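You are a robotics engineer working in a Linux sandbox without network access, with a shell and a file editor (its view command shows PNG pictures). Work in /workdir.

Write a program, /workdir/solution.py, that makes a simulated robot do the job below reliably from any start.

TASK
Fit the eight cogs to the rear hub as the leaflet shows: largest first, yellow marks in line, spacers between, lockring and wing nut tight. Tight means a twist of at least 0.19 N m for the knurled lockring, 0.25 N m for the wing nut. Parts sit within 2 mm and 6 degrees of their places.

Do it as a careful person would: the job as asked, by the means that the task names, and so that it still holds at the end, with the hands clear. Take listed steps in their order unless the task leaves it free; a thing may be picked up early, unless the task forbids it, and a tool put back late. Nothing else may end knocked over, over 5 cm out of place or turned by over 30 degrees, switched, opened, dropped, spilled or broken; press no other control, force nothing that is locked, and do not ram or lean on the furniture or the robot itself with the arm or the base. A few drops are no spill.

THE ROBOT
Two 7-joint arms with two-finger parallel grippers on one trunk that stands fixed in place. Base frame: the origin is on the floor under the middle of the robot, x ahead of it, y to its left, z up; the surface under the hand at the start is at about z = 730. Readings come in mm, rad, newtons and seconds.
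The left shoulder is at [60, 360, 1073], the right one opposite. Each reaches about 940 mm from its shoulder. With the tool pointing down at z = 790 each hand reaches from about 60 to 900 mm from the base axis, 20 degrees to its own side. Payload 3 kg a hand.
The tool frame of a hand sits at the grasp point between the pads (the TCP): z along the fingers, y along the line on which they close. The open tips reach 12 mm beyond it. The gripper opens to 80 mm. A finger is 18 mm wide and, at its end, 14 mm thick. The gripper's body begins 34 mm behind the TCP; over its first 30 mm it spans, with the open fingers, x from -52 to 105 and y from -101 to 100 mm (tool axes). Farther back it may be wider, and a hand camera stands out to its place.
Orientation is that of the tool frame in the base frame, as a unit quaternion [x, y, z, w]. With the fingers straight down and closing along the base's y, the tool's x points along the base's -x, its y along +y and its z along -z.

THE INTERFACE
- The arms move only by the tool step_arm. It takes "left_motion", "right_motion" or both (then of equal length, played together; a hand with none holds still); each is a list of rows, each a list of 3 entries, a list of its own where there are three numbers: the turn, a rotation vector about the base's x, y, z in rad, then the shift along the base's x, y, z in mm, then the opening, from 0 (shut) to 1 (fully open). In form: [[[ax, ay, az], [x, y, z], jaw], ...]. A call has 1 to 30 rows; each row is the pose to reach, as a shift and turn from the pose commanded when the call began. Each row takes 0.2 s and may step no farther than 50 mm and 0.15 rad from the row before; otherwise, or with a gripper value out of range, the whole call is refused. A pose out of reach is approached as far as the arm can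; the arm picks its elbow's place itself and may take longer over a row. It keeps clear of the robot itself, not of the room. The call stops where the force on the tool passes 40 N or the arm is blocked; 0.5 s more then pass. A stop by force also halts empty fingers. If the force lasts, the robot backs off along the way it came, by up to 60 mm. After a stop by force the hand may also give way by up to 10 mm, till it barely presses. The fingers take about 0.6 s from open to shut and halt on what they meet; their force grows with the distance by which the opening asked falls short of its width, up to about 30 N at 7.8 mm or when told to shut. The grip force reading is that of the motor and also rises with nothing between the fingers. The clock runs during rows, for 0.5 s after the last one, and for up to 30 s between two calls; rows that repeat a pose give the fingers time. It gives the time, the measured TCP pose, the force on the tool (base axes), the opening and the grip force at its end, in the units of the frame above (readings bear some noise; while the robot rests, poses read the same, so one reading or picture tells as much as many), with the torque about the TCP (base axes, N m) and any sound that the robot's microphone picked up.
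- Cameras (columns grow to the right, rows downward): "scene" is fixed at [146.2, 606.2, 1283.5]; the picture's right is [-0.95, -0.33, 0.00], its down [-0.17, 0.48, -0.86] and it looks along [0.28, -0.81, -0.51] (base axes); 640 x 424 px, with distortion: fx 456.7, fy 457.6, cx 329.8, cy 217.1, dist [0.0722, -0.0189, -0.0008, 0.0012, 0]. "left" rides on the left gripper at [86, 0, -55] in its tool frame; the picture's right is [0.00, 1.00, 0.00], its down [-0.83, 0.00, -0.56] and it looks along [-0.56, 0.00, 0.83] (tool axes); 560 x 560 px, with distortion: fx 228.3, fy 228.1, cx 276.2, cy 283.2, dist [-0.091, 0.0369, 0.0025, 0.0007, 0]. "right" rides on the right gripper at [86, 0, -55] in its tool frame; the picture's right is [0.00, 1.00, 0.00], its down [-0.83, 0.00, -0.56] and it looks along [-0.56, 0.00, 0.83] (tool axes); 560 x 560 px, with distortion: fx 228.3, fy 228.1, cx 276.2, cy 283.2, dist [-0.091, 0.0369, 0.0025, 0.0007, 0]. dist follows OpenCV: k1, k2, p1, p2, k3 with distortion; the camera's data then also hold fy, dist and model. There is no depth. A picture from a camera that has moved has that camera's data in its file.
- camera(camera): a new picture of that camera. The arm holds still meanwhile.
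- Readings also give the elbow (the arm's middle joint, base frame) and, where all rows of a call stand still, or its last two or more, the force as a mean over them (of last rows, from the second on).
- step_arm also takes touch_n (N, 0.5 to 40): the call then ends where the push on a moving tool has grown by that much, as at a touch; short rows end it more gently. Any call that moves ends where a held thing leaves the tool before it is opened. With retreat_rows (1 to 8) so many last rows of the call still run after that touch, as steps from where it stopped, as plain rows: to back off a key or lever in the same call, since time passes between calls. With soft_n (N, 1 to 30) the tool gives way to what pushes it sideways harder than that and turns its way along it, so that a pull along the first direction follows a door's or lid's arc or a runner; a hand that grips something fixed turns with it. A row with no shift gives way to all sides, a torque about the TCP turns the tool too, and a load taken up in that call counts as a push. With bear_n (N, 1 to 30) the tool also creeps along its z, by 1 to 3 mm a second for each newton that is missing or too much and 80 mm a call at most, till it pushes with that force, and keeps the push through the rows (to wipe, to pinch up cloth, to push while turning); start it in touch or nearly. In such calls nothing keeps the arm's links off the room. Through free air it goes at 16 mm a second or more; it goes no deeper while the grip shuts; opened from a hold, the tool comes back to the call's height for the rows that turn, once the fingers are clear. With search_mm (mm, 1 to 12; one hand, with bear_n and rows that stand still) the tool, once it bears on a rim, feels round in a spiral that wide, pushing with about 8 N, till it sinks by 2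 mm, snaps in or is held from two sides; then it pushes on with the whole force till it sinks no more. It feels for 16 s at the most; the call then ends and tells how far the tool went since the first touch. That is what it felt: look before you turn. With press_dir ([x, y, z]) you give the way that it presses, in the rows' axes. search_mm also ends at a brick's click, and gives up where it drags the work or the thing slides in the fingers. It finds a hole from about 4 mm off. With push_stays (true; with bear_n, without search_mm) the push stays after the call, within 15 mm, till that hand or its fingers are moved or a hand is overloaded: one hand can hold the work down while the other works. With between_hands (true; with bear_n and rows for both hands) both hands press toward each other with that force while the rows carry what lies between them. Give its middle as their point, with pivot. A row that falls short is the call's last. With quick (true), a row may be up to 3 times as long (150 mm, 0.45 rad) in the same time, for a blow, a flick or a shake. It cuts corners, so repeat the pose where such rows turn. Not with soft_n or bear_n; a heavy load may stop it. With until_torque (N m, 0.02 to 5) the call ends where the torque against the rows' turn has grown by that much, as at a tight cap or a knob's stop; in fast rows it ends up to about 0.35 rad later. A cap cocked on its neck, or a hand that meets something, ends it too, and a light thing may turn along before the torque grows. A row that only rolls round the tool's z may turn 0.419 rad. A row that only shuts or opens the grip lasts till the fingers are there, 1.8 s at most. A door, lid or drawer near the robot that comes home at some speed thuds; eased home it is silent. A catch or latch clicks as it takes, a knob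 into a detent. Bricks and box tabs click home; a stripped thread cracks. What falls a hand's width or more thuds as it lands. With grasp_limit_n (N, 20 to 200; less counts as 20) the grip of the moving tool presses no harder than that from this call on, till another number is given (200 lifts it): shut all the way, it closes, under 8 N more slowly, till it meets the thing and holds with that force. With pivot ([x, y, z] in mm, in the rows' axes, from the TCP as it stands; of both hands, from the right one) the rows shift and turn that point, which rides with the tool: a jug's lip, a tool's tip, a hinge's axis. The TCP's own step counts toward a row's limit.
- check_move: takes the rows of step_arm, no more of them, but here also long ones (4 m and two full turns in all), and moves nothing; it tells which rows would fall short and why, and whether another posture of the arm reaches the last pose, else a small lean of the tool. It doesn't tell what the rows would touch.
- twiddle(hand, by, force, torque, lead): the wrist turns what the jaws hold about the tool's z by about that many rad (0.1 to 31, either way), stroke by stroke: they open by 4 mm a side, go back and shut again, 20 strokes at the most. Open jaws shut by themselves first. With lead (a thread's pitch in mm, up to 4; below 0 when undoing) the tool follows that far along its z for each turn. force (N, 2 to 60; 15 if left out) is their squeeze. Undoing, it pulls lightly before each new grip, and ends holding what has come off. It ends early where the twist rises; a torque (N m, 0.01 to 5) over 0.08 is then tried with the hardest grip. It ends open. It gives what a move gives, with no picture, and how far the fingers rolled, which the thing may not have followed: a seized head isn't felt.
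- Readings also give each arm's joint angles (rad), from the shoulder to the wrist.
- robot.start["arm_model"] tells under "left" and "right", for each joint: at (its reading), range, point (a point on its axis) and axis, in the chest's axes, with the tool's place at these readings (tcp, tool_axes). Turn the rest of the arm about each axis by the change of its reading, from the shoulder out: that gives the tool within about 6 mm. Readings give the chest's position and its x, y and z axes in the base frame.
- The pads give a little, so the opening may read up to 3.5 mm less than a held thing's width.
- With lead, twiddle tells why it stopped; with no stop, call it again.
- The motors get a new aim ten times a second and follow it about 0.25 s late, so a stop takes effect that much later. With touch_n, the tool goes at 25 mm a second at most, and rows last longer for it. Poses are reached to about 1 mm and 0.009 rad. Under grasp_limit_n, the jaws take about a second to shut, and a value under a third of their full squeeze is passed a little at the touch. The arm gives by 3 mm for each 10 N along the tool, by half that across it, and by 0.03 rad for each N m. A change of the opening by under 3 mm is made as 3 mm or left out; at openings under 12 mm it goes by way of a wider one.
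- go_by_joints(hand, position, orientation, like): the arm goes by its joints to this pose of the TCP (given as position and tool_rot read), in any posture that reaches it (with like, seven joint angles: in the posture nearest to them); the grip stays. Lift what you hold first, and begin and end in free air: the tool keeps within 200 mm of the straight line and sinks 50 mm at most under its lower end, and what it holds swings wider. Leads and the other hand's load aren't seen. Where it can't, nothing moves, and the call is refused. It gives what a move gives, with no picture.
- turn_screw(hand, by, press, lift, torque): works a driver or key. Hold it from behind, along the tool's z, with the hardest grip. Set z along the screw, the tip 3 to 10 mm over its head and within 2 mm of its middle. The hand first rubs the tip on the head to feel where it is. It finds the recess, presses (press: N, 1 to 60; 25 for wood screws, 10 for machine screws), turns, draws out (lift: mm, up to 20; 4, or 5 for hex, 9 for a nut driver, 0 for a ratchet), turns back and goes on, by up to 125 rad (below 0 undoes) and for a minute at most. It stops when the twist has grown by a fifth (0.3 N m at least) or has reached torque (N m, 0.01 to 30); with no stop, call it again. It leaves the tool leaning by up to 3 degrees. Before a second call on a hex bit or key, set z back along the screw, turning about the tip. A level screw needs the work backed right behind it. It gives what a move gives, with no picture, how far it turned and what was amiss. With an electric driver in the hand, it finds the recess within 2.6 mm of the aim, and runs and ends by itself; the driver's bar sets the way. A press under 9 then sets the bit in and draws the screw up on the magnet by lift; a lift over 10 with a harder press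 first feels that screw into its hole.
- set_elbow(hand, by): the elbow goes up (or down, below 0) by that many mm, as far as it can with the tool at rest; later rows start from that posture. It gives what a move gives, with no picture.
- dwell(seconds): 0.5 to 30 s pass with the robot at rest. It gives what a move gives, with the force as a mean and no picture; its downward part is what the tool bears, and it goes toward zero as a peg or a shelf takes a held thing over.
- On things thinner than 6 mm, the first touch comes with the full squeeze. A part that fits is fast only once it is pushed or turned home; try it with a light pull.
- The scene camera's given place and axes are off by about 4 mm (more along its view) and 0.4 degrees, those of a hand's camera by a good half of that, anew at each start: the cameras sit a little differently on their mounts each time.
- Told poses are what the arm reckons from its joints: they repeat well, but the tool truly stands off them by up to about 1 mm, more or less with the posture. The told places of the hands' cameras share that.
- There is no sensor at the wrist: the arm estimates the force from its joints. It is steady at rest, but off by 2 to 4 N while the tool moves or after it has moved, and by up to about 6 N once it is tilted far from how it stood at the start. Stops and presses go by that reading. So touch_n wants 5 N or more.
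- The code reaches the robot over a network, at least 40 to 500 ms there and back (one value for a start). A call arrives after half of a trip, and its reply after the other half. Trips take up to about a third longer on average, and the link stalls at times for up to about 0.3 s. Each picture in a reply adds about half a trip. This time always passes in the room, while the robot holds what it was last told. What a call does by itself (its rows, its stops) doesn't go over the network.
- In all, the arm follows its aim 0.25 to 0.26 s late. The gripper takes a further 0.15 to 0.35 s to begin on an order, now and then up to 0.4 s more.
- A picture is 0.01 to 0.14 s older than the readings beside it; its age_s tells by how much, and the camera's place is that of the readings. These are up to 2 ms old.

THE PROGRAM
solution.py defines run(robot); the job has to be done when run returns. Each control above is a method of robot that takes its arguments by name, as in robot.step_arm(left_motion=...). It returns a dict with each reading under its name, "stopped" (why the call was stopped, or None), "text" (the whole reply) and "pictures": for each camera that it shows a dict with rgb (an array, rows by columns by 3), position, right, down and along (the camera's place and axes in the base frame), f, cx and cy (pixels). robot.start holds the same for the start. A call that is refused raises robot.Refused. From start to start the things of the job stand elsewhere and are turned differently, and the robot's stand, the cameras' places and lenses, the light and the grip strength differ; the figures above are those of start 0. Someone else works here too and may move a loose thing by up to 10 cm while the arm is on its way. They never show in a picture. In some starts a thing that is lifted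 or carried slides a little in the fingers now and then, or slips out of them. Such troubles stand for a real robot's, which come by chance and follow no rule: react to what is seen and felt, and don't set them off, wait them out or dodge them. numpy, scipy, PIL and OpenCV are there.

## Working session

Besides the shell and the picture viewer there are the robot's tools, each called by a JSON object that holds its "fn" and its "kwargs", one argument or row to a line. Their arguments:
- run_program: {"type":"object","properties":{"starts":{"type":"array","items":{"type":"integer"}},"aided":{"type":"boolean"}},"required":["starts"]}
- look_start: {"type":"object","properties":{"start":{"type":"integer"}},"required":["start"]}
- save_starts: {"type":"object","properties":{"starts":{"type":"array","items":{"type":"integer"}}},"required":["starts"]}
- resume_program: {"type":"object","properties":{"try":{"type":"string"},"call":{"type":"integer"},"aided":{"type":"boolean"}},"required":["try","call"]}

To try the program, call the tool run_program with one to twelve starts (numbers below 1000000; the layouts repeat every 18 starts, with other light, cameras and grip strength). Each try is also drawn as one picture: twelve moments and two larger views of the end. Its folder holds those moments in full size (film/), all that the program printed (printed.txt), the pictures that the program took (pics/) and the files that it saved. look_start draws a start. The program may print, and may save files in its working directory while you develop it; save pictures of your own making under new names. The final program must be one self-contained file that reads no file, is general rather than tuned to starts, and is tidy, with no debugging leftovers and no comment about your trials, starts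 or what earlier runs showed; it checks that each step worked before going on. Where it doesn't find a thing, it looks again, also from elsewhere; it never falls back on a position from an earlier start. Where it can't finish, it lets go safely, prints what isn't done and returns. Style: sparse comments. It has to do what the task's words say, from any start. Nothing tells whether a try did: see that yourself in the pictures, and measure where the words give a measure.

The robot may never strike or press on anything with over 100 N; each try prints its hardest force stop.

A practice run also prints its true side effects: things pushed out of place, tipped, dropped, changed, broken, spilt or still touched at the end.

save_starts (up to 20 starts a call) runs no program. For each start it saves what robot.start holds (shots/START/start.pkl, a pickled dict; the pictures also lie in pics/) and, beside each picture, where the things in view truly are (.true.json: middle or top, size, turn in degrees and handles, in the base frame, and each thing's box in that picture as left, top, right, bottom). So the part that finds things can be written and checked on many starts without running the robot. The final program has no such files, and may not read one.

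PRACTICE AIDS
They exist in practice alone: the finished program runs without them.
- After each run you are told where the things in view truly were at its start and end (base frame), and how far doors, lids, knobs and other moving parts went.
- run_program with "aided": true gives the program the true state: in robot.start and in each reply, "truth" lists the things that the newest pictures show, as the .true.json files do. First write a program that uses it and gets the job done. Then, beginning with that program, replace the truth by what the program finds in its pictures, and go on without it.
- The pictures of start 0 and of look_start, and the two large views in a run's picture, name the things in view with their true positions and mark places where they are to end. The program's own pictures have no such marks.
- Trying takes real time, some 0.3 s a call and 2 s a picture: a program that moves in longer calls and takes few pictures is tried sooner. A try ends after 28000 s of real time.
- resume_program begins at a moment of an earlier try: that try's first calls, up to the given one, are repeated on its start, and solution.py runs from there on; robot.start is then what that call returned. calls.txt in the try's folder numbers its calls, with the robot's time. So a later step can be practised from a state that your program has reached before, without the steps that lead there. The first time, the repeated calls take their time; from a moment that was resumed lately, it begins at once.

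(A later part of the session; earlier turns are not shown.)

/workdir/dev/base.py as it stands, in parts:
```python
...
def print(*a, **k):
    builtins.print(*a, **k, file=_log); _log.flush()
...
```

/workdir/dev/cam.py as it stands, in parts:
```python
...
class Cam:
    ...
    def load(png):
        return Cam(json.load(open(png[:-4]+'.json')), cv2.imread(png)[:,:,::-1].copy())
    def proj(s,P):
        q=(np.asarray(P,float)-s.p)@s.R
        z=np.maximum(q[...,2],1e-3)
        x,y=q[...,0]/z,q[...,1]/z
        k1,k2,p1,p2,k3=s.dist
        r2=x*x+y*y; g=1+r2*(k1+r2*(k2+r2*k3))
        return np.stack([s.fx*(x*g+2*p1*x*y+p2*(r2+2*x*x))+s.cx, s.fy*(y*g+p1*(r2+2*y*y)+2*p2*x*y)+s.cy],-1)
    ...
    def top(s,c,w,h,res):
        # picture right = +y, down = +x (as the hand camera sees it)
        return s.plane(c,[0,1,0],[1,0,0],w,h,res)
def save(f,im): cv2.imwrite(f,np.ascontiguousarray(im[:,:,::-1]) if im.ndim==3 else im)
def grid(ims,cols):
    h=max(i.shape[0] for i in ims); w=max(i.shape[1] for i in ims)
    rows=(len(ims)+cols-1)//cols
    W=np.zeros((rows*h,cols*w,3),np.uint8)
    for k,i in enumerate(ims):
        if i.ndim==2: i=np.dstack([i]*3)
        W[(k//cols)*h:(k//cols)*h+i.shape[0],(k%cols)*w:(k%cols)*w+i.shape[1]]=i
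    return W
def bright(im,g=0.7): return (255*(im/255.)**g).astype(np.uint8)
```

```bash
cd /workdir; cat dev/fit.py dev/kin.py dev/mont.py; echo ------; sed -n '/^def run/,$p' runs/014_start9/solution.py
```

```text
import numpy as np, cv2
from scipy.spatial.transform import Rotation as Rot
from cam import *
TOOTH_T=[0,1.2,1.5,2.0,2.5,3.0,3.5,4.0,4.5,5.0,5.5,6.4]
TOOTH_R=[1.45,1.45,0.8,-0.3,-1.4,-2.27,-2.9,-3.55,-3.9,-4.05,-4.17,-4.25]
def pitch_r(n): return 6.35/np.sin(np.pi/n)
def polar(r,a,z=0): return np.stack([r*np.cos(a),r*np.sin(a),z+0*a],-1)
def curve(f,u,sign=1):
    P=f(u); T=f(u+1e-3)-f(u-1e-3); T/=np.linalg.norm(T,axis=1,keepdims=True)
    return P, T*sign
def cog_model(n):
    # frame: x along the yellow mark, z up, origin on the top face
    rp=pitch_r(n); Ps=[];Ts=[]
    t=np.array([-6.2,-5.2,-4.2,-3.3,-2.7,-2.2,-1.75,-0.5,0.5,1.75,2.2,2.7,3.3,4.2,5.2])
    for k in range(n):
        P,T=curve(lambda u: polar(rp+np.interp(abs(u),TOOTH_T,TOOTH_R),np.pi/2+2*np.pi*k/n+u/rp),t); Ps.append(P);Ts.append(T)
    for k in range(9):
        for r,a in ((16.0,np.array([-3.,3])),(17.0,np.array([14.,20,26]))):
            P,T=curve(lambda u: polar(r+0*u,u),np.radians(40*k+a),-1); Ps.append(P);Ts.append(T)
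    return np.vstack(Ps),np.vstack(Ts)
def circle(r,z=0,n=60,sign=1):
    return curve(lambda u: polar(r+0*u,u,z),np.arange(n)*2*np.pi/n,sign)
def edges(c,P,T,reach):
    if not hasattr(c,'g'): c.g=cv2.GaussianBlur(np.sqrt(c.rgb.astype(np.float32)*255),(0,0),0.7)
    uv=c.proj(P); t=c.proj(P+0.1*T)-uv; t/=np.linalg.norm(t,axis=1,keepdims=True)+1e-9
    n=np.stack([t[:,1],-t[:,0]],1)
    s=np.arange(-reach-1,reach+1.01,0.25)
    I=0
    for k in (-0.7,0,0.7):
        q=(uv[:,None]+s[None,:,None]*n[:,None]+k*t[:,None]).astype(np.float32)
        I=I+cv2.remap(c.g,q[...,0],q[...,1],cv2.INTER_CUBIC,borderMode=cv2.BORDER_REPLICATE)/3
    G=np.linalg.norm(I[:,4:]-I[:,:-4],axis=2); s=s[2:-2]
    peak=np.zeros_like(G); peak[:,1:-1]=np.where((G[:,1:-1]>=G[:,:-2])&(G[:,1:-1]>G[:,2:]),G[:,1:-1],0)
    k=np.clip(np.argmax(peak*np.exp(-0.5*(s/reach)**2),1),1,len(s)-2); i=np.arange(len(k))
    a,b,d=G[i,k-1],G[i,k],G[i,k+1]
    off=s[k]+0.25*np.clip(0.5*(a-d)/(a-2*b+d-1e-9),-1,1)
    ok=(uv>4).all(1)&(uv<np.array(c.rgb.shape[1::-1])-5).all(1)
    return uv+off[:,None]*n,n,peak[i,k]*ok
def fit(cams,model,p,R,free=(0,1,2,3,4,5),reaches=(6,4,3,2,1.5,1.5),thick=0,mask=None):
    P0,T0=model; p=np.array(p,float); R=R.copy(); free=list(free)
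    for reach in reaches:
        A=[];b=[];W=[];dbg=[]
        for c in cams:
            P=p+P0@R.T; T=T0@R.T
            N=np.cross(T,R[:,2]); v=c.p-P; v/=np.linalg.norm(v,axis=1,keepdims=True)
            wall=np.maximum((N*v).sum(1),0)*thick*c.fx/np.linalg.norm(c.p-P,axis=1)
            q,n,g=edges(c,P,T,reach)
            uv=c.proj(P); J=[]
            for j in range(6):
                e=np.eye(3)[j%3]
                dP=e*0.01 if j<3 else np.cross(e,P-p)*0.01/30
                J.append(((c.proj(P+dP)-uv)*n).sum(1)/0.01)
            w=np.clip(g/12,0,1)**2/(1+(wall/0.4)**2)
            if mask is not None: w=w*mask(c,uv)
            A.append(np.array(J).T[:,free]); b.append(((q-uv)*n).sum(1)); W.append(w); dbg.append((uv,q,w))
        A,b,W=np.vstack(A),np.hstack(b),np.hstack(W); x=np.zeros(len(free))
        for it in range(6):
            r=b-A@x; w=W/(1+(r/(0.2*reach))**2)**(1 if it<3 else 2)
            x=np.linalg.solve((A.T*w)@A+0.05*np.eye(len(free)),(A.T*w)@b)
        d=np.zeros(6); d[free]=x; p=p+d[:3]; R=Rot.from_rotvec(d[3:]/30).as_matrix()@R
    r=b-A@x
    return p,R,dict(inl=(W*(abs(r)<0.5)).sum()/W.sum(),rms=np.sqrt((w*r*r).sum()/w.sum()),n=W.sum(),dbg=dbg)
def draw(c,info,k=0,scale=4):
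    uv,q,w=info['dbg'][k]; lo=np.maximum(uv.min(0)-12,0).astype(int); hi=(uv.max(0)+12).astype(int)
    im=cv2.resize(bright(c.rgb[lo[1]:hi[1],lo[0]:hi[0]],0.6),None,fx=scale,fy=scale,interpolation=cv2.INTER_CUBIC)
    for a,ww in zip(uv,w): cv2.circle(im,tuple(((a-lo+.5)*scale).astype(int)),1,(0,255,0) if ww>0.3 else (255,0,0),-1)
    return im
def Rz(a): return Rot.from_rotvec([0,0,a]).as_matrix()
def desc(p,R): return f"p {np.round(p,2)} mark {np.degrees(np.arctan2(R[1,0],R[0,0]))%360:.2f} lean {np.round(np.degrees(R[:2,2]),2)}"
import numpy as np, pickle
from scipy.spatial.transform import Rotation as Rot
def rod(a,t):
    K=np.array([[0,-a[2],a[1]],[a[2],0,-a[0]],[-a[1],a[0],0]])
    return np.eye(3)+np.sin(t)*K+(1-np.cos(t))*K@K
class Kin:
    def __init__(s,start,side):
        m=start['arm_model'][side]
        C=np.array(start['chest axes']).T; o=np.array(start['chest position'])
        s.at=np.array(m['at']); s.lo,s.hi=np.array(m['range']).T
        s.pt=np.array(m['point'])+o; s.ax=np.array(m['axis']); s.ax/=np.linalg.norm(s.ax,axis=1,keepdims=True)
        s.tcp=np.array(m['tcp'])+o; s.R0=Rot.from_matrix(np.array(m['tool_axes']).T).as_matrix()
    def fk(s,q):
        R=np.eye(3); t=np.zeros(3); P=[];A=[]
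        for p,a,d in zip(s.pt,s.ax,q-s.at):
            P.append(R@p+t); A.append(R@a)
            r=rod(a,d); t=t+R@(p-r@p); R=R@r
        p=R@s.tcp+t; P=np.array(P);A=np.array(A)
        return p,R@s.R0,np.vstack([np.cross(A,p-P).T,A.T*200]),P
    def ik(s,p,R,q,pull=None,n=60):
        q=np.array(q,float)
        for i in range(n):
            a,B,J,_=s.fk(q)
            e=np.r_[p-a,200*Rot.from_matrix(R@B.T).as_rotvec()]
            Ji=J.T@np.linalg.inv(J@J.T+25*np.eye(6)); d=Ji@e
            if pull is not None and i<n-10:
                nv=np.linalg.svd(J)[2][-1]; d=d+nv*np.clip(0.5*nv@pull(q),-0.1,0.1)
            q=np.clip(q+d*min(1,0.3/(abs(d).max()+1e-9)),s.lo+0.02,s.hi-0.02)
        return q,np.linalg.norm(e)
def Rz(a): return Rot.from_rotvec([0, 0, a]).as_matrix()
def Ry(a): return Rot.from_rotvec([0, a, 0]).as_matrix()
def Rx(a): return Rot.from_rotvec([a, 0, 0]).as_matrix()
DOWN = np.array([[-1., 0, 0], [0, 1, 0], [0, 0, -1]])
def ori(yaw, tilt, roll=0): return Rz(np.radians(yaw)) @ Ry(np.radians(tilt)) @ DOWN @ Rz(np.radians(roll))
import sys
from PIL import Image
def mont(files, out, cols=3, scale=1, crop=None, rot=0):
    ims=[Image.open(f).convert('RGB') for f in files]
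    if crop: ims=[i.crop(crop) for i in ims]
    if rot: ims=[i.rotate(rot) for i in ims]
    ims=[i.resize((int(i.width*scale),int(i.height*scale)),Image.LANCZOS) for i in ims]
    w,h=max(i.width for i in ims),max(i.height for i in ims)
    rows=(len(ims)+cols-1)//cols
    W=Image.new('RGB',(w*cols,h*rows))
    for k,i in enumerate(ims): W.paste(i,((k%cols)*w,(k//cols)*h))
    W.save(out)
if __name__=='__main__':
    import argparse
    a=argparse.ArgumentParser(); a.add_argument('files',nargs='+'); a.add_argument('-o',default='/tmp/m.png'); a.add_argument('-c',type=int,default=3); a.add_argument('-s',type=float,default=1); a.add_argument('--crop',type=int,nargs=4); a.add_argument('-r',type=int,default=0)
    a=a.parse_args(); mont(a.files,a.o,a.c,a.s,a.crop,a.r)
------
def run(robot):
    L, R = Arm(robot, 'left'), Arm(robot, 'right')
    c = np.array(thing(robot.start, 'twenty')[0]['centre'])
    H = c + [35, -215, -762]
    def stack(o): return [(t['name'][:6], t['centre'], t['yaw'], t['tilt']) for t in o['truth'] if t['centre'][2] > 790]
    def search(A):
        o = sync(A, robot.step_arm(**{A.side + '_motion': [[[0, 0, 0], [0, 0, 0], 0]] * 3}, bear_n=5, search_mm=3, press_dir=[0, 0, -1]))
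        print(' search', A.p - H, A.rd('ft_force'), A.rd('width'), stack(o)[-2:], notes(o)[:1], A.rd('joint angles'))
    R.go(H + [0, -200, 1000], ori(0, 0))
    R.go(H + [0, -150, 950], ori(90, -90, 90), jaw=0.3)
    Q = ori(-80, 0)
    p = c + [0, 0, -8.8]
    L.go(p + [0, 0, 200] - Q[:, 0] * 36, Q, jaw=1)
    L.go(p + [0, 0, 25] - Q[:, 0] * 36, Q)
    L.go(p - Q[:, 0] * 36, Q, step=5, touch_n=8)
    L.go(p, step=4, touch_n=8)
    L.grip(75 / 80)
    L.go(p + [0, 0, 20], step=2)
    L.go([p[0], p[1], 935], step=15)
    L.go(H + [0, 0, 935], ori(-90, 0), step=15); robot.camera(camera='left')
    L.go(H + [0, 0, 880], step=5, touch_n=8)
    R.go(H + [0, -90, 886.5]); robot.camera(camera='right')
    R.go(H + [0, -35, 886.5], step=5, touch_n=8)
    R.grip(0); show('pinch', R, 'twenty')
    L.grip(1); L.go(L.p + [0, 0, -1.5]); L.go(L.p + [0, 40, 0], step=5); show('away', L, 'twenty')
    L.go(L.p + [0, 60, 60])
    L.go(H + [0, 80, 930], ori(90, 34)); L.go(H + [0, 50, 915]); robot.camera(camera='left')
    R.go(H + [0, -35, 874], step=5); search(R)
    robot.camera(camera='left')
    R.go(R.p + [0, 0, 6], step=3); R.grip(0.15); R.go(R.p + [0, -40, 0], step=5); show('away', R, 'twenty')
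    robot.camera(camera='left')
    R.go(H + [0, -200, 1000]); R.go(H + [0, -200, 1000], ori(0, 0)); R.go(H + [0, -250, 1000], ori(-90, 34))
    L.go(H + [0, 250, 1000])
    def put(A, c, yaw0, yaw1, tilt, off, jaw, slide=False, name=''):
        Q = ori(yaw0, tilt); p = H + c - Q @ off
        s = Rz(np.radians(yaw0)) @ [22, 0, 0] * slide
        A.go([p[0], p[1], 960] + s, Q, jaw=jaw)
        A.go(p + s + [0, 0, 35]); robot.camera(camera=A.side)
        A.go(p + s, step=5, touch_n=8)
        if slide: A.go(p, step=3, touch_n=8)
        A.grip(0, grasp_limit_n=20); A.grip(0, grasp_limit_n=200); print(name); show(' grip', A); print(' ', A.rd('joint angles'))
        A.go(p + [0, 0, 20], step=5); A.go([p[0], p[1], 935])
        Q = ori(yaw1, tilt); h = H - Q @ off
        A.go(h + [0, 0, 920], Q); robot.camera(camera=A.side)
        A.go(h + [0, 0, 874], step=5, touch_n=8); robot.camera(camera=A.side)
        search(A)
        A.go(A.p + [0, 0, 1]); A.grip(min(1, A.rd('width') / 80 + 0.12))
        A.go([A.p[0], A.p[1], 935]); o = robot.camera(camera=A.side); print(' ', stack(o))
        A.go(H + [0, 250 if A is L else -250, 1000])
    T = [-3, 0, 7]
    cogs = [((-140, 310, 762), -115, 80, True), ((80, 215, 762), -60, 80, False), ((80, 320, 762), -105, 80, False), ((-148, 200, 762), -90, 80, False), ((-35, 325, 762), -70, 80, False), ((80, 120, 762), -125, 100, False)]
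    sp = [(-80, -125), (70, -125), (-5, -165), (70, -205), (-5, -245), (70, -285), (-5, -325)]
    for i, (c, y, y1, slide) in enumerate(cogs):
        put(R, (*sp[i], 756.5), -90, -90, 34, T, 0.7, name='spacer')
        put(L, c, y1 + y + 90, y1, 34, T, 1, slide, name='cog')
    put(R, (*sp[6], 756.5), -90, -60, 0, [0, 0, 9], 0.7, name='spacer')
    L.go(R=ori(0, 0))
    put(L, (-35, 112, 762), -65, -80, 0, [0, 0, 9.5], 0.8, name='cog')
```

```bash
cd /workdir; sed -n '/^def run/,$p' runs/018_start18/solution.py; echo -----; sed -n '/^def run/,$p' runs/016_start9/solution.py; ls runs/018_start18 runs/018_start18/pics; cat runs/018_start18/log.txt | head -30
```

```text
def run(robot):
    L, R = Arm(robot, 'left'), Arm(robot, 'right')
    c = np.array(thing(robot.start, 'twenty')[0]['centre'])
    H = c + [35, -215, -762]
    sl = np.array(SLEEVES[layout(robot)] + (748,)) if layout(robot) >= 0 else None
    meta = []
    def snap(A, tag):
        o = robot.camera(camera=A.side); pic = o['pictures'][A.side]
        meta.append(dict(tag=tag, side=A.side, pose=A.pose(), width=A.rd('width'), q=A.rd('joint angles'), pic=pic))
    Q = ori(0, 34)
    L.cam_to([540, 170, 1130], Q); R.cam_to([540, -250, 1130], Q); snap(L, 'high'); snap(R, 'high')
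    L.cam_to(H + [10, 300, 1000], Q); R.cam_to(H + [10, -280, 1000], Q); snap(L, 'mid'); snap(R, 'mid')
    L.cam_to(H + [10, 100, 1020], Q); snap(L, 'mid')
    L.go(H + [0, 0, 950], ori(80, 34)); snap(L, 'hub34')
    L.go(H + [-35, 112, 815], ori(100, 34)); snap(L, 'cog12')
    L.go(H + [-35, 215, 830], ori(100, 34)); L.go(R=ori(-80, 0)); snap(L, 'cog21')
    L.go(H + [0, 380, 1000], ori(0, 0))
    R.cam_to(H + [10, -90, 1020], Q); snap(R, 'mid')
    R.go(H + [0, 0, 945], ori(0, 0)); snap(R, 'hub0')
    R.go(H + [-140, 100, 930]); R.go(H + [-140, 100, 800]); snap(R, 'ring')
    R.go(H + [-140, -60, 805]); snap(R, 'washer')
    R.go(H + [-5, -245, 810], ori(-90, 34)); snap(R, 'spacer')
    R.go(H + [-150, -260, 810]); snap(R, 'nut')
    if sl is not None:
        R.go(H + [0, -300, 1000])
        A = L if sl[1] > H[1] else R
        Q = ori(90 if A is L else -90, 34)
        A.go([sl[0], sl[1], 960], Q); A.go([sl[0], sl[1], 830], touch_n=10); snap(A, 'sleeve')
    pickle.dump(dict(H=H, sleeve=sl, views=meta), open('views.pkl', 'wb'))
-----
def run(robot):
    L, R = Arm(robot, 'left'), Arm(robot, 'right')
    H = np.array([480., -65, 0])
    def tr(o, n): return [(t['centre'], t['yaw'], t['tilt'], t['foot_top_z']) for t in thing(o, n)]
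    def search(A):
        o = sync(A, robot.step_arm(**{A.side + '_motion': [[[0, 0, 0], [0, 0, 0], 0]] * 3}, bear_n=5, search_mm=3, press_dir=[0, 0, -1]))
        print(' search', A.p - H, A.rd('ft_force'), A.rd('width'), notes(o)[1:2], A.rd('joint angles'))
    def pick(c, z, Q, jaw, top=950):
        R.go([c[0], c[1], top], Q, jaw=jaw); R.go([c[0], c[1], z + 15]); R.go([c[0], c[1], z], step=5, touch_n=8)
        R.grip(0); show('grip', R); print(R.rd('joint angles'))
        R.go([c[0], c[1], top], step=25)
    def roll(by, jaw, pre=0, rate=0.41, **kw):
        n = int(np.ceil(abs(by) / rate)); z = R.R[:, 2]
        rows = [[[0, 0, 0], [0, 0, 0], jaw]] * pre + [[(z * by * k / n).tolist(), [0, 0, 0], jaw] for k in range(1, n + 1)]
        t0 = R.last['time_s']; q0 = R.rd('joint angles')[6]
        o = robot.step_arm(right_motion=rows, **kw); R.last = o; R.jaw = jaw
        if o['stopped']: R.p, R.R = R.pose()
        else: R.R = Rot.from_rotvec(z * by).as_matrix() @ R.R
        print('  roll', round(by, 2), 'dq7', round(R.rd('joint angles')[6] - q0, 3), 'dt', round(o['time_s'] - t0, 1), R.pose()[0] - H, 'F', R.rd('ft_force'), 'T', R.rd('wrist_torque'), 'w', R.rd('width'), (o['stopped'] or '')[:110], o.get('sound'))
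        return o
    def creep(n, d):
        for i in range(n):
            o = roll(d, 0, rate=0.05)
    R.go(R=ori(-30, 0))
    pick((340, 35), 755, ori(-30, 0), 0.75)
    R.go(H + [0, 0, 950], ori(0, 0)); roll(-3.9, 0); R.go(H + [0, 0, 925]); R.go(H + [0, 0, 891], step=5, touch_n=6)
    search(R)
    z = R.p[2]
    for k in range(11):
        o = roll(5.2, 0, pre=1, until_torque=0.25)
        if o['stopped']: break
        z -= 0.83
        roll(-5.2, 0.62, pre=1)
        R.go(H + [0, 0, z])
    print(R.rd('joint angles'))
    roll(-0.6, 0.62, pre=1); roll(0.001, 0, pre=1); creep(6, 0.04)
    roll(0.4, 0, rate=0.04, until_torque=0.4)
    roll(0.001, 0.62, pre=1); robot.camera(camera='right')
    R.go(H + [0, 0, 960], jaw=0.8); roll(1.2 - R.rd('joint angles')[6], 0.5); R.go(R=ori(0, 0))
    pick((318, -201), 758, ori(0, 20), 0.5, 900)
    R.go(H + [0, 0, 950]); R.go(H + [0, 0, 928]); search(R)
    R.grip(0.4); R.go(H + [0, 0, 960])
    pick((340, -125), 761, ori(0, 0), 0.5, 920)
    R.go(H + [0, 0, 950]); R.go(H + [0, 0, 920]); search(R)
    R.grip(0.45); R.go(H + [0, 0, 960]); R.go(H + [-50, -220, 900])
    pick((326, -329), 753, ori(1, 0), 0.5, 810)
    R.go(H + [-50, -220, 900]); R.go(H + [0, 0, 950], ori(0, 0)); roll(-2.4, 0); robot.camera(camera='right'); R.go(H + [0, 0, 922]); search(R)
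    z = R.p[2]
    for k in range(20):
        o = roll(np.pi, 0, pre=1, until_torque=0.25)
        if o['stopped']: break
        z -= 0.5
        roll(-np.pi, 0.85, pre=1)
        if k % 2: R.go(H + [0, 0, z])
        if k % 4 == 0: robot.camera(camera='right')
    robot.camera(camera='right')
    creep(6, 0.04)
    roll(0.4, 0, rate=0.04, until_torque=0.4)
    robot.camera(camera='right')
    roll(0.001, 0.85, pre=1)
    R.go(H + [0, 0, 960]); robot.camera(camera='right')
runs/018_start18:
calls.txt
film
film.png
log.txt
pics
printed.txt
solution.py
views.pkl

runs/018_start18/pics:
000_left.json
000_left.png
000_right.json
000_right.png
000_scene.json
000_scene.png
003_left.json
003_left.png
004_right.json
004_right.png
008_left.json
008_left.png
009_right.json
009_right.png
011_left.json
011_left.png
014_left.json
014_left.png
016_left.json
016_left.png
020_left.json
020_left.png
023_right.json
023_right.png
026_right.json
026_right.png
029_right.json
029_right.png
032_right.json
032_right.png
034_right.json
034_right.png
036_right.json
036_right.png
042_left.json
042_left.png
```

View /workdir/start0/pics/000_scene.png

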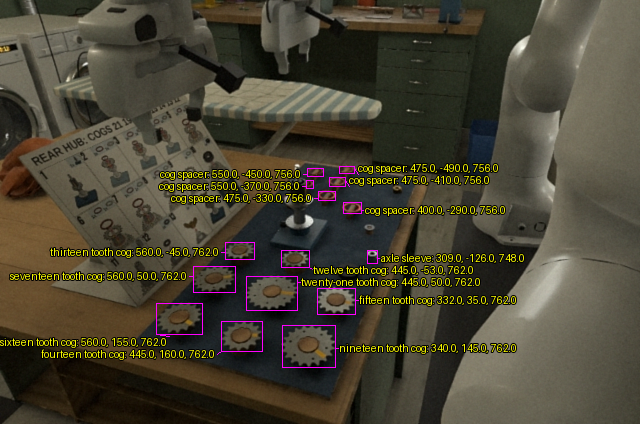

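```bash
cd /workdir; cat > /tmp/v.py <<'E'
import sys,pickle; sys.path.insert(0,'/workdir/dev')
from cam import *
d=pickle.load(open(f'/workdir/runs/018_start{sys.argv[1]}/views.pkl','rb'))
print(d['H'],d['sleeve'],[v['tag'] for v in d['views']])
idx=[int(a) for a in sys.argv[2:]]
save('/tmp/m.png',grid([d['views'][i]['pic']['rgb'] for i in idx],3))
E
python3 /tmp/v.py 18 0 1 2 3 4 8
```

```text
[ 480. -165.    0.] [ 309 -126  748] ['high', 'high', 'mid', 'mid', 'mid', 'hub34', 'cog12', 'cog21', 'mid', 'hub0', 'ring', 'washer', 'spacer', 'nut', 'sleeve']
```

View /tmp/m.png

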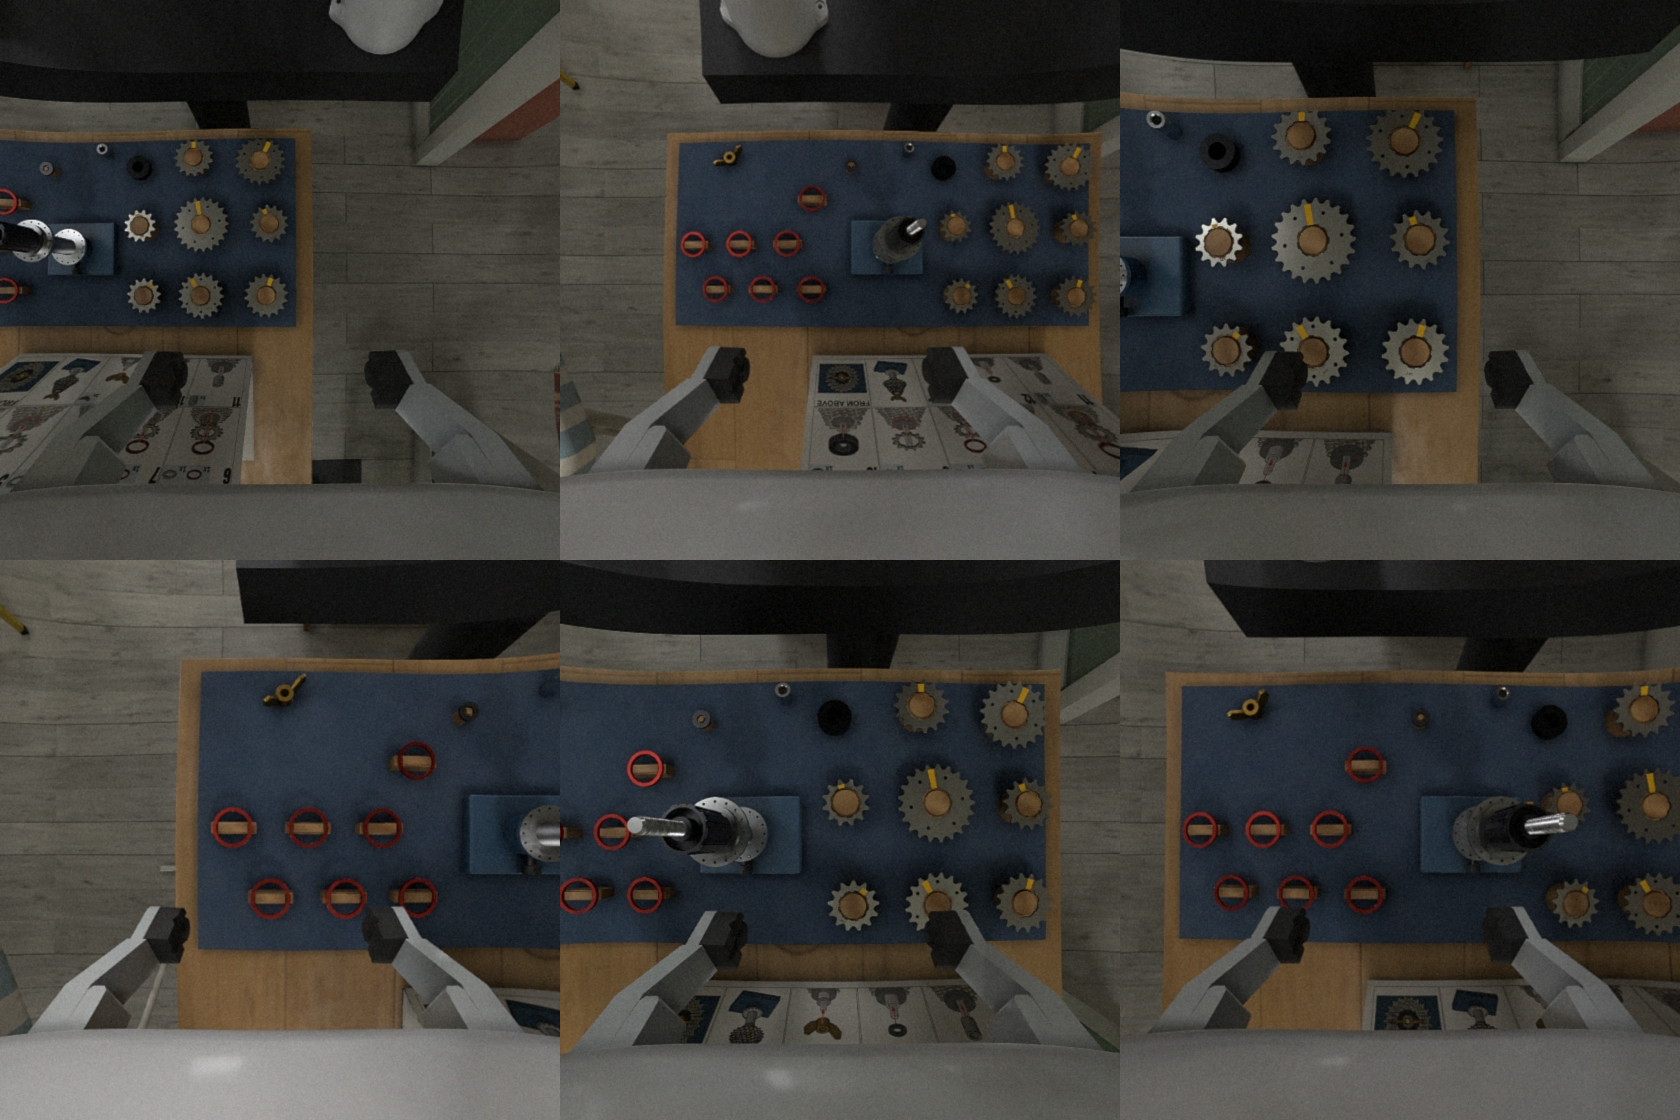

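```bash
cd /workdir; python3 /tmp/v.py 18 5 6 7 9 10 11 12 13 14
```

```text
[ 480. -165.    0.] [ 309 -126  748] ['high', 'high', 'mid', 'mid', 'mid', 'hub34', 'cog12', 'cog21', 'mid', 'hub0', 'ring', 'washer', 'spacer', 'nut', 'sleeve']
```

View /tmp/m.png

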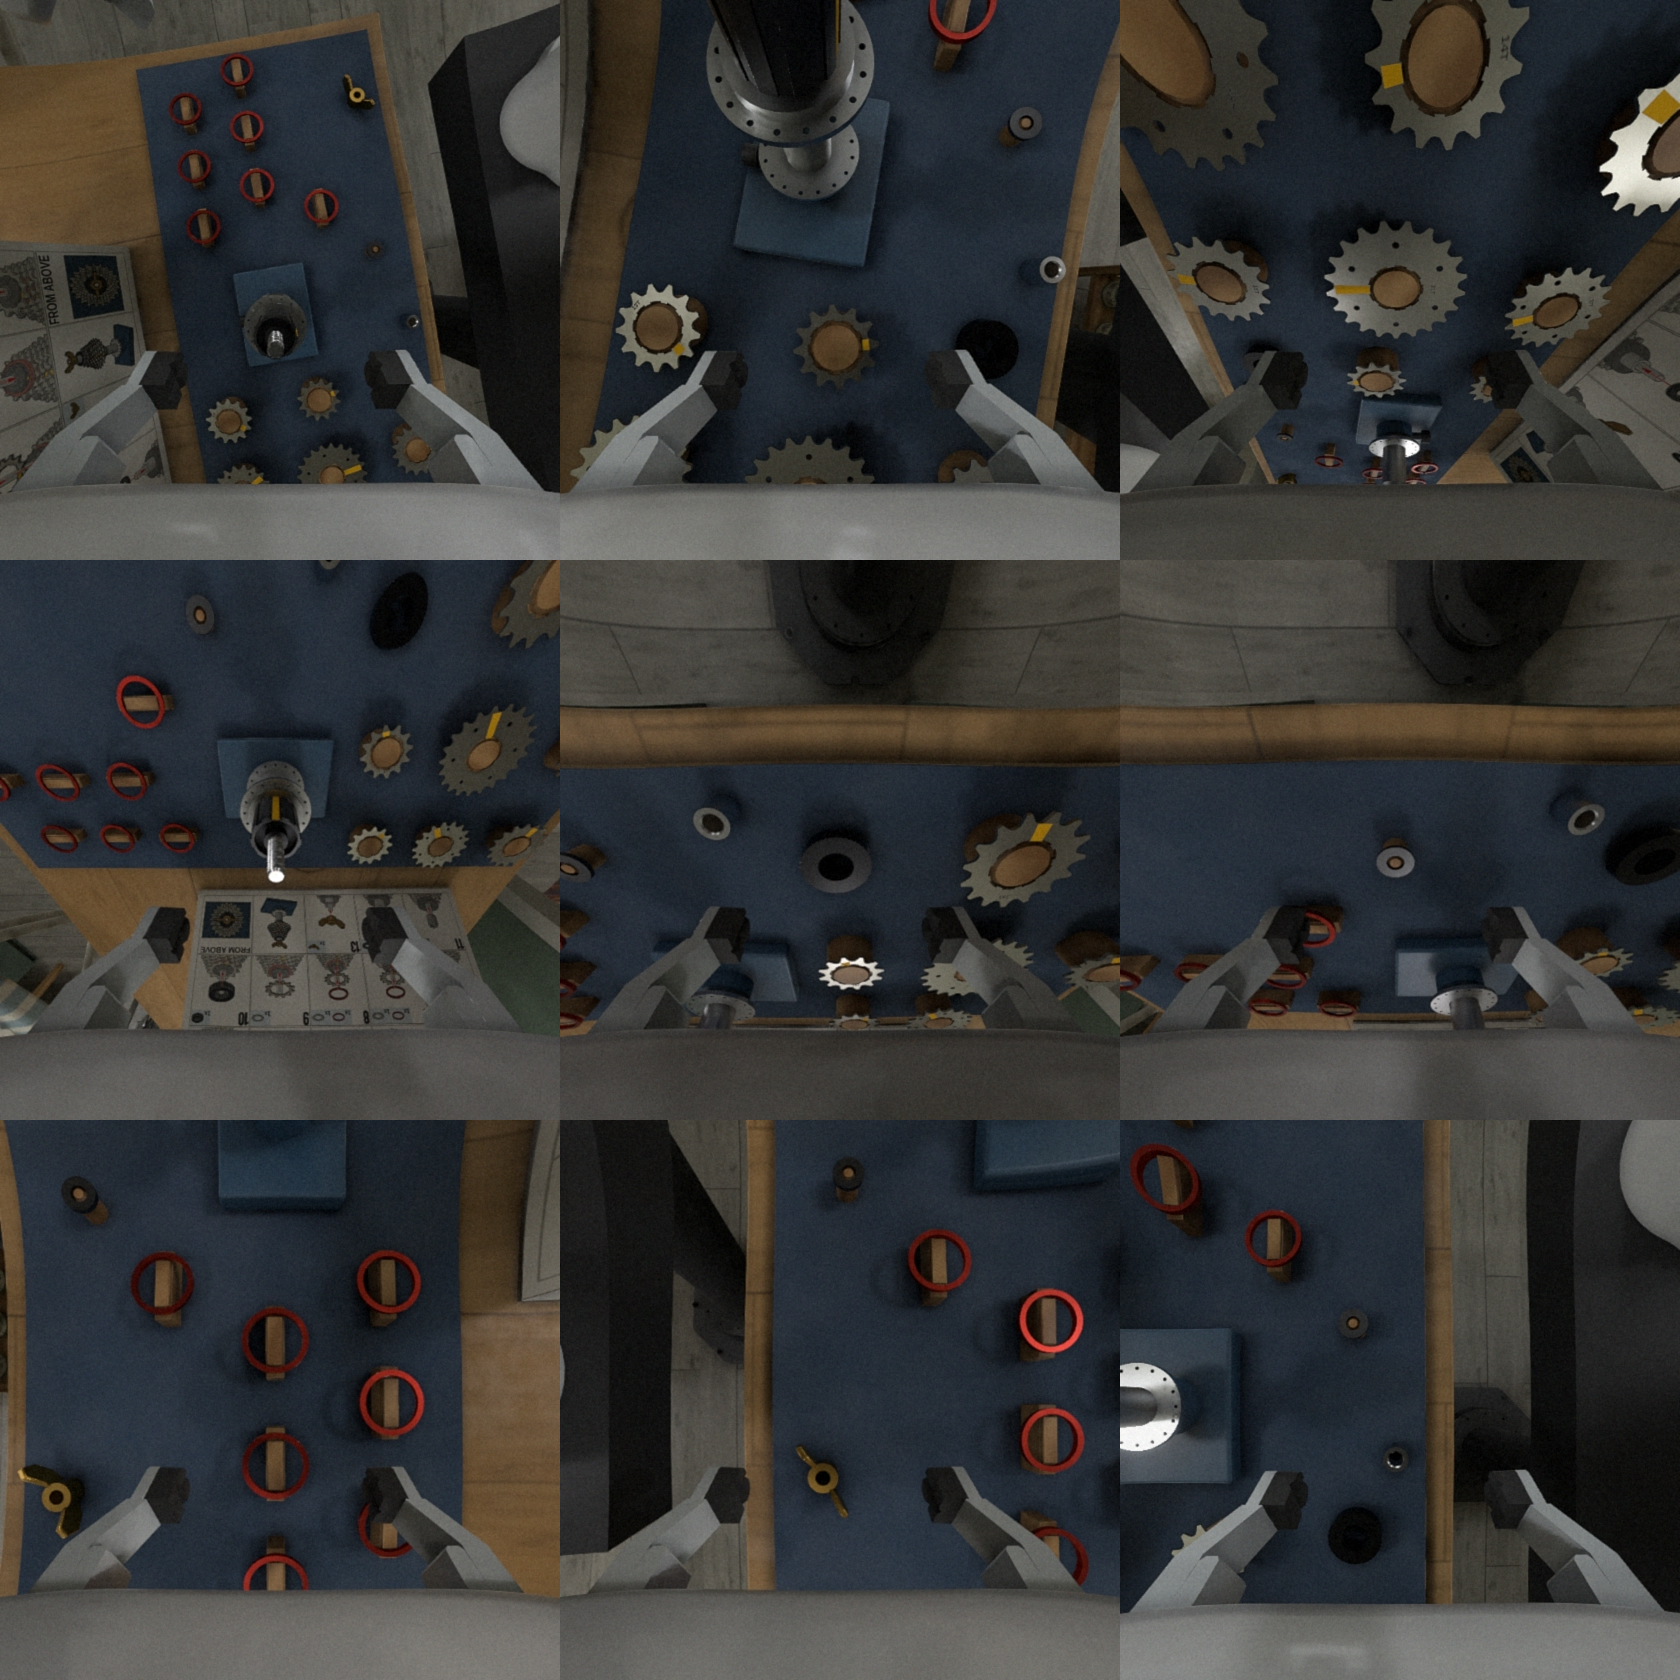

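```bash
cd /workdir; ls pics | head -30; ls runs/002_start0/pics runs/003_start0/pics | head -60; ls /tmp/*.png | head -50
```

```text
runs/002_start0/pics:
000_left.json
000_left.png
000_right.json
000_right.png
000_scene.json
000_scene.png
005_right.json
005_right.png
007_right.json
007_right.png
009_right.json
009_right.png
013_right.json
013_right.png
015_right.json
015_right.png
018_right.json
018_right.png
020_right.json
020_right.png
022_right.json
022_right.png
025_right.json
025_right.png
027_right.json
027_right.png

runs/003_start0/pics:
000_left.json
000_left.png
000_right.json
000_right.png
000_scene.json
000_scene.png
004_right.json
004_right.png
/tmp/m.png
/tmp/m2.png
/tmp/n.png
/tmp/scenes0.png
/tmp/scenes1.png
```

```bash
cd /workdir; python3 dev/mont.py runs/002_start0/pics/0{05,07,09,13,15,18}_right.png -c 3 -r 180
```

```text
(no output)
```

View /tmp/m.png

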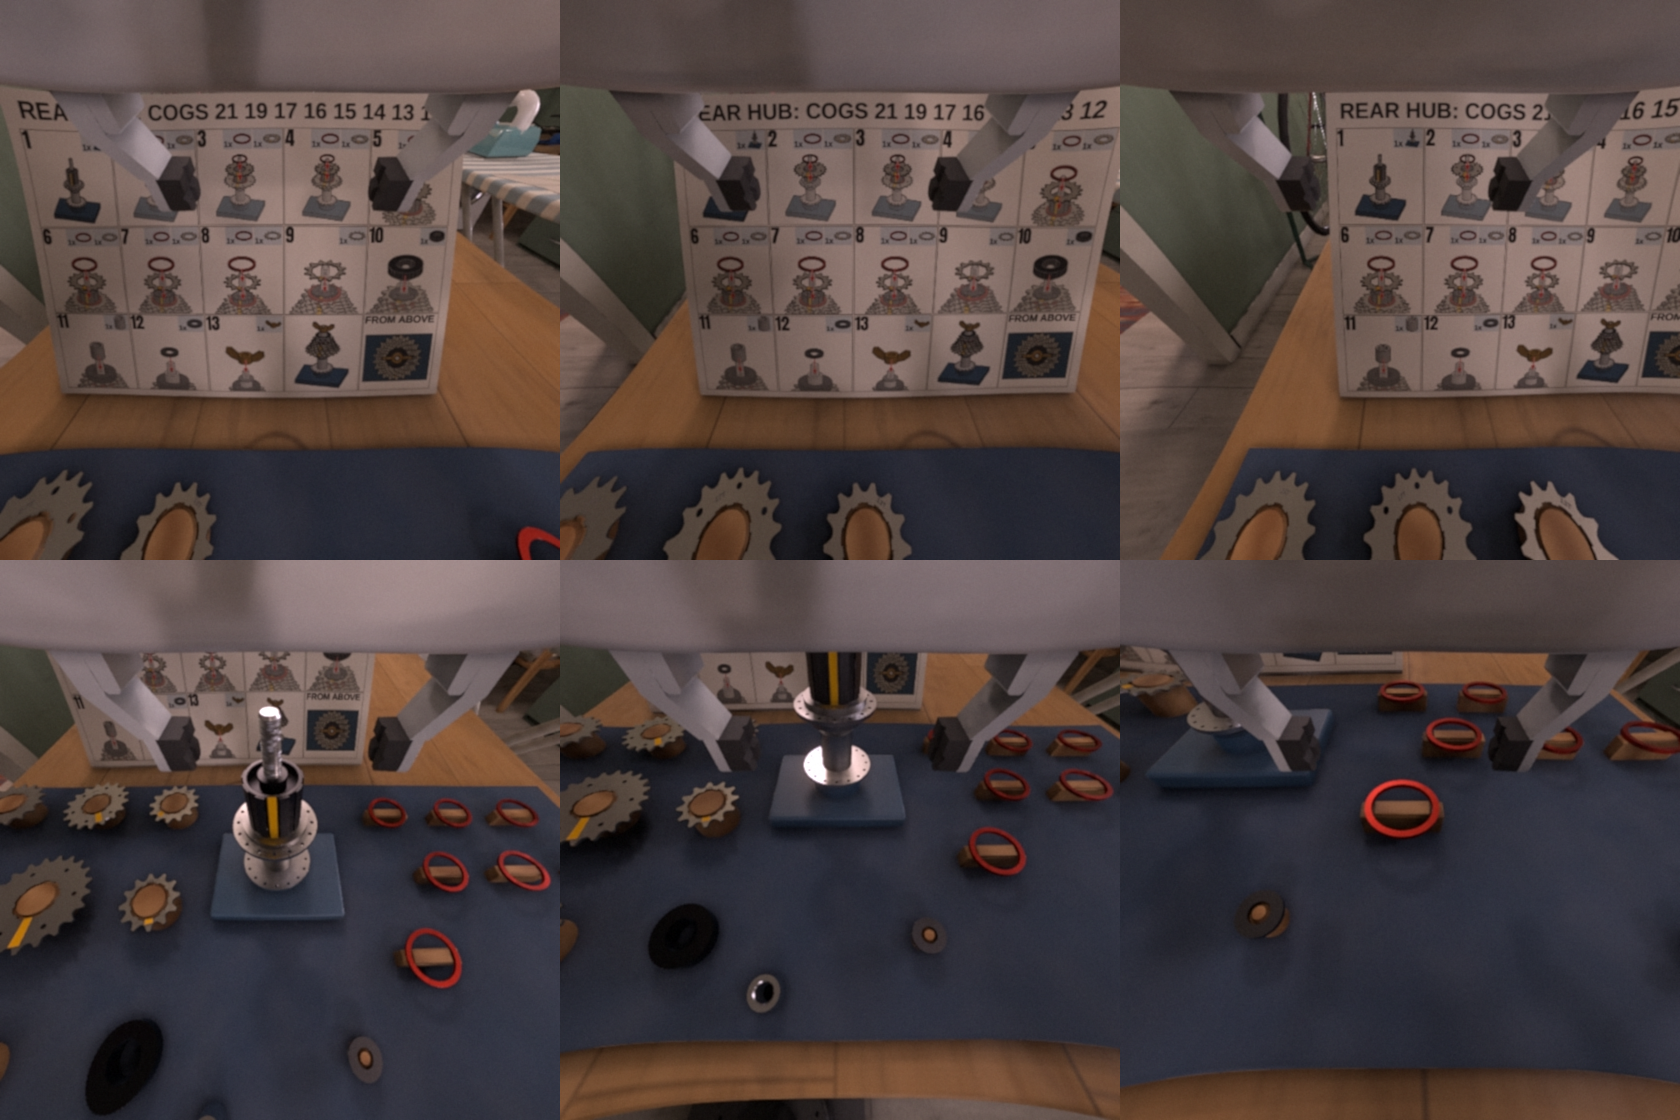

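```bash
cd /workdir; cat > /tmp/v2.py <<'E'
import sys,pickle; sys.path.insert(0,'/workdir/dev')
from cam import *
ims=[]
for s in (18,20,21,22,24,26,29,31,34,35):
    d=pickle.load(open(f'/workdir/runs/018_start{s}/views.pkl','rb'))
    v=d['views'][1]; c=Cam(v['pic']); print(s,d['H'],d['sleeve'],c.rgb.mean((0,1)).round(), c.fx, c.cx, c.cy)
    ims.append(c.top([500,-100,745],900,440,1.25))
save('/tmp/m.png',grid(ims,2))
E
python3 /tmp/v2.py
```

```text
18 [ 480. -165.    0.] [ 309 -126  748] [65. 62. 58.] 228.3 276.2 283.2
20 [480. -65.   0.] [420 200 748] [62. 57. 49.] 228.3 276.2 283.2
21 [530. -15.   0.] [653 -27 748] [79. 76. 69.] 228.3 276.2 283.2
22 [480. -65.   0.] [ 265 -247  748] [76. 70. 60.] 228.3 276.2 283.2
24 [ 580. -115.    0.] [695 -82 748] [75. 69. 60.] 228.3 276.2 283.2
26 [480. -65.   0.] [491 113 748] [70. 68. 62.] 228.3 276.2 283.2
29 [480. -65.   0.] [485 240 748] [70. 69. 65.] 228.3 276.2 283.2
31 [480. -65.   0.] [ 383 -237  748] [81. 72. 62.] 228.3 276.2 283.2
34 [580. -65.   0.] [542  93 748] [76. 73. 65.] 228.3 276.2 283.2
35 [ 530. -165.    0.] [348  88 748] [70. 66. 57.] 228.3 276.2 283.2
```

View /tmp/m.png

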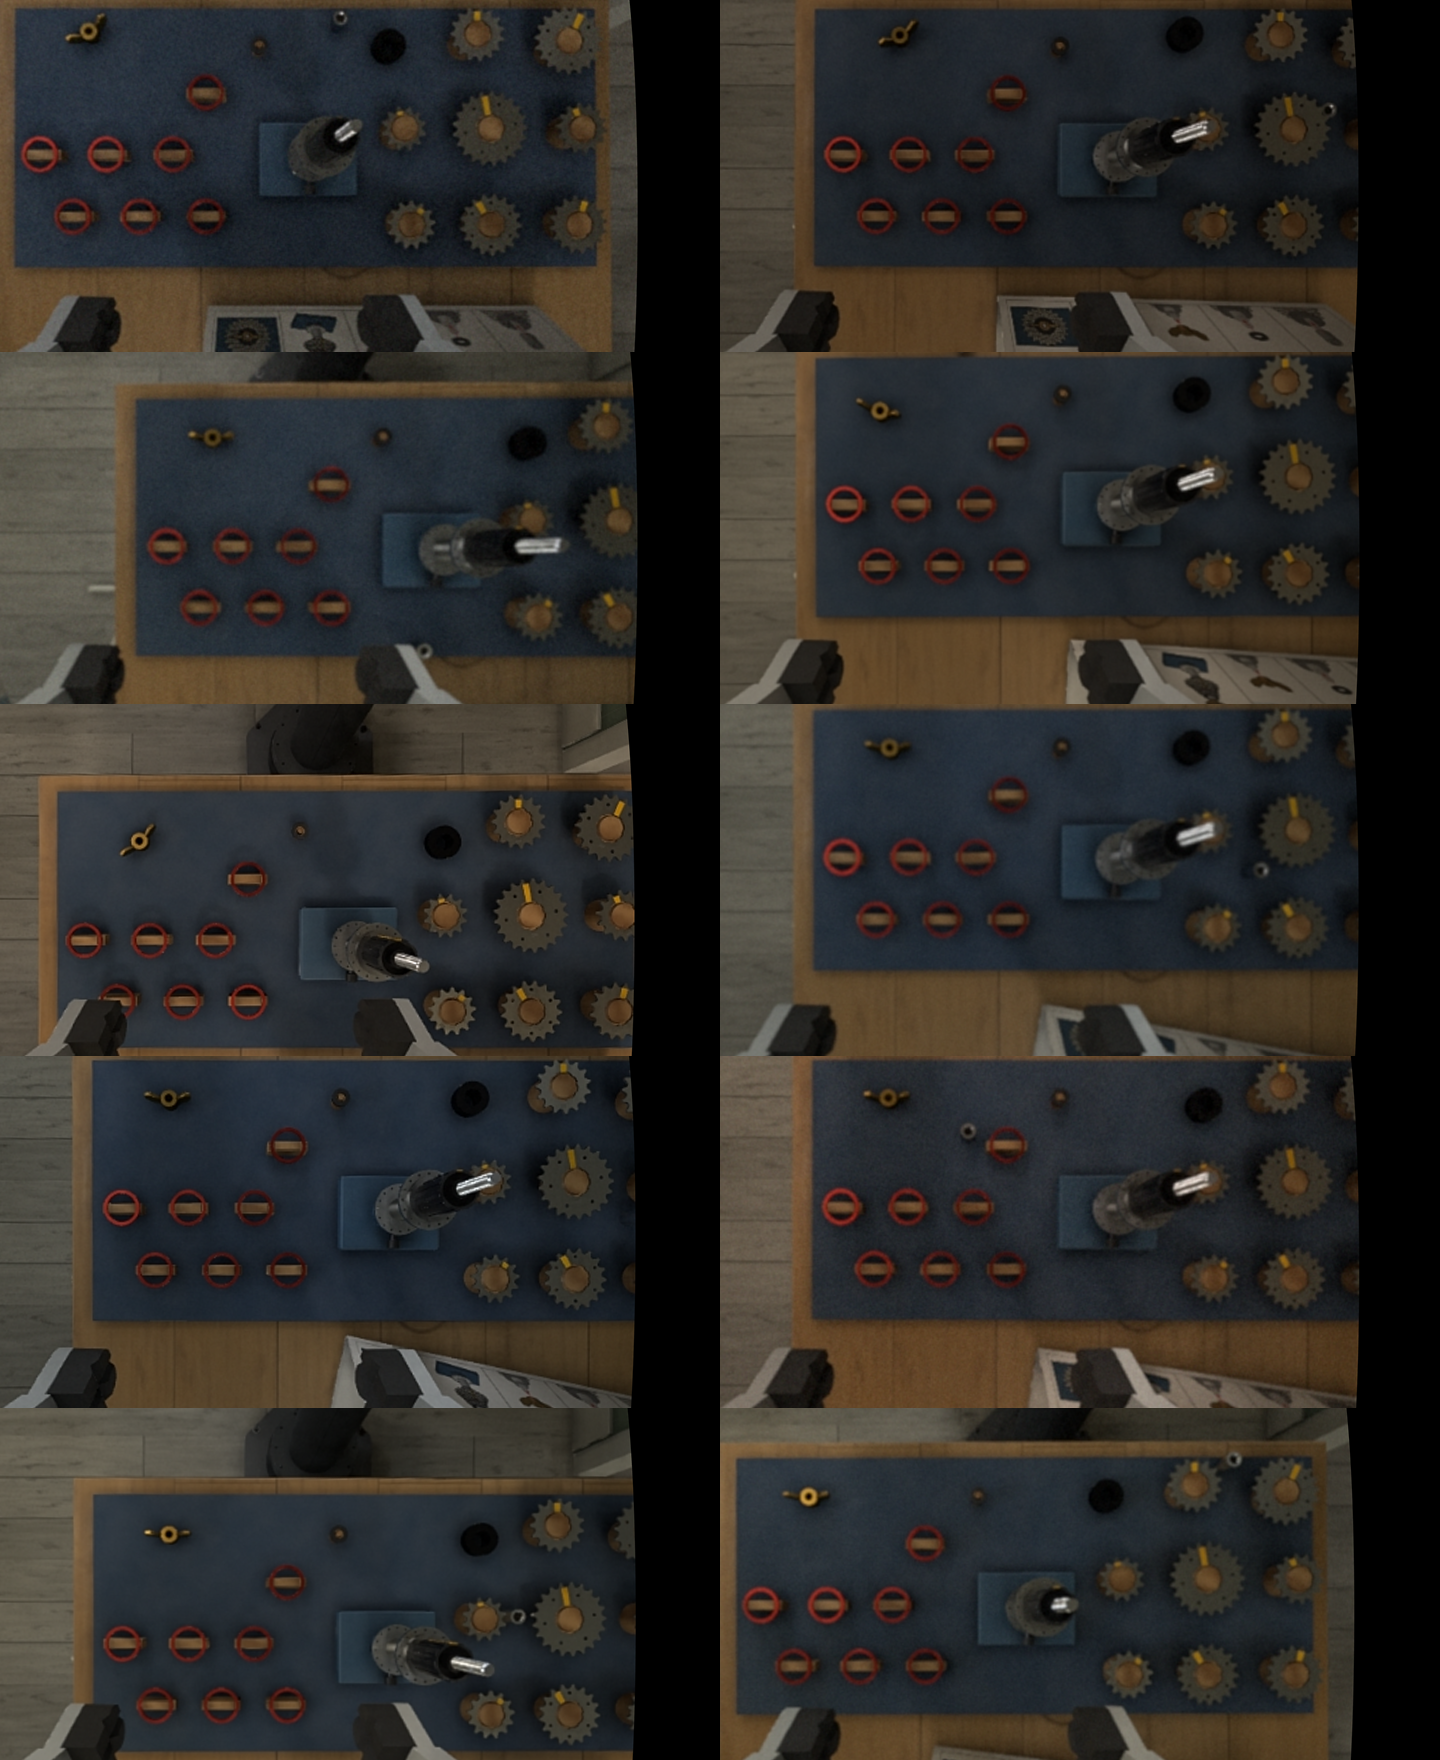

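```bash
cd /workdir; cat > /tmp/v3.py <<'E'
import sys,pickle; sys.path.insert(0,'/workdir/dev')
from cam import *
ims=[]
for s in (24,29,26):
    d=pickle.load(open(f'/workdir/runs/018_start{s}/views.pkl','rb'))
    for i in (5,9,4):
        v=d['views'][i]; c=Cam(v['pic'])
        u=c.proj(d['H']+[0,0,835]).astype(int)
        ims.append(cv2.resize(bright(c.rgb[u[1]-85:u[1]+85,u[0]-85:u[0]+85],0.6),None,fx=3,fy=3,interpolation=cv2.INTER_CUBIC))
save('/tmp/m.png',grid(ims,3))
E
python3 /tmp/v3.py
```

```text
(no output)
```

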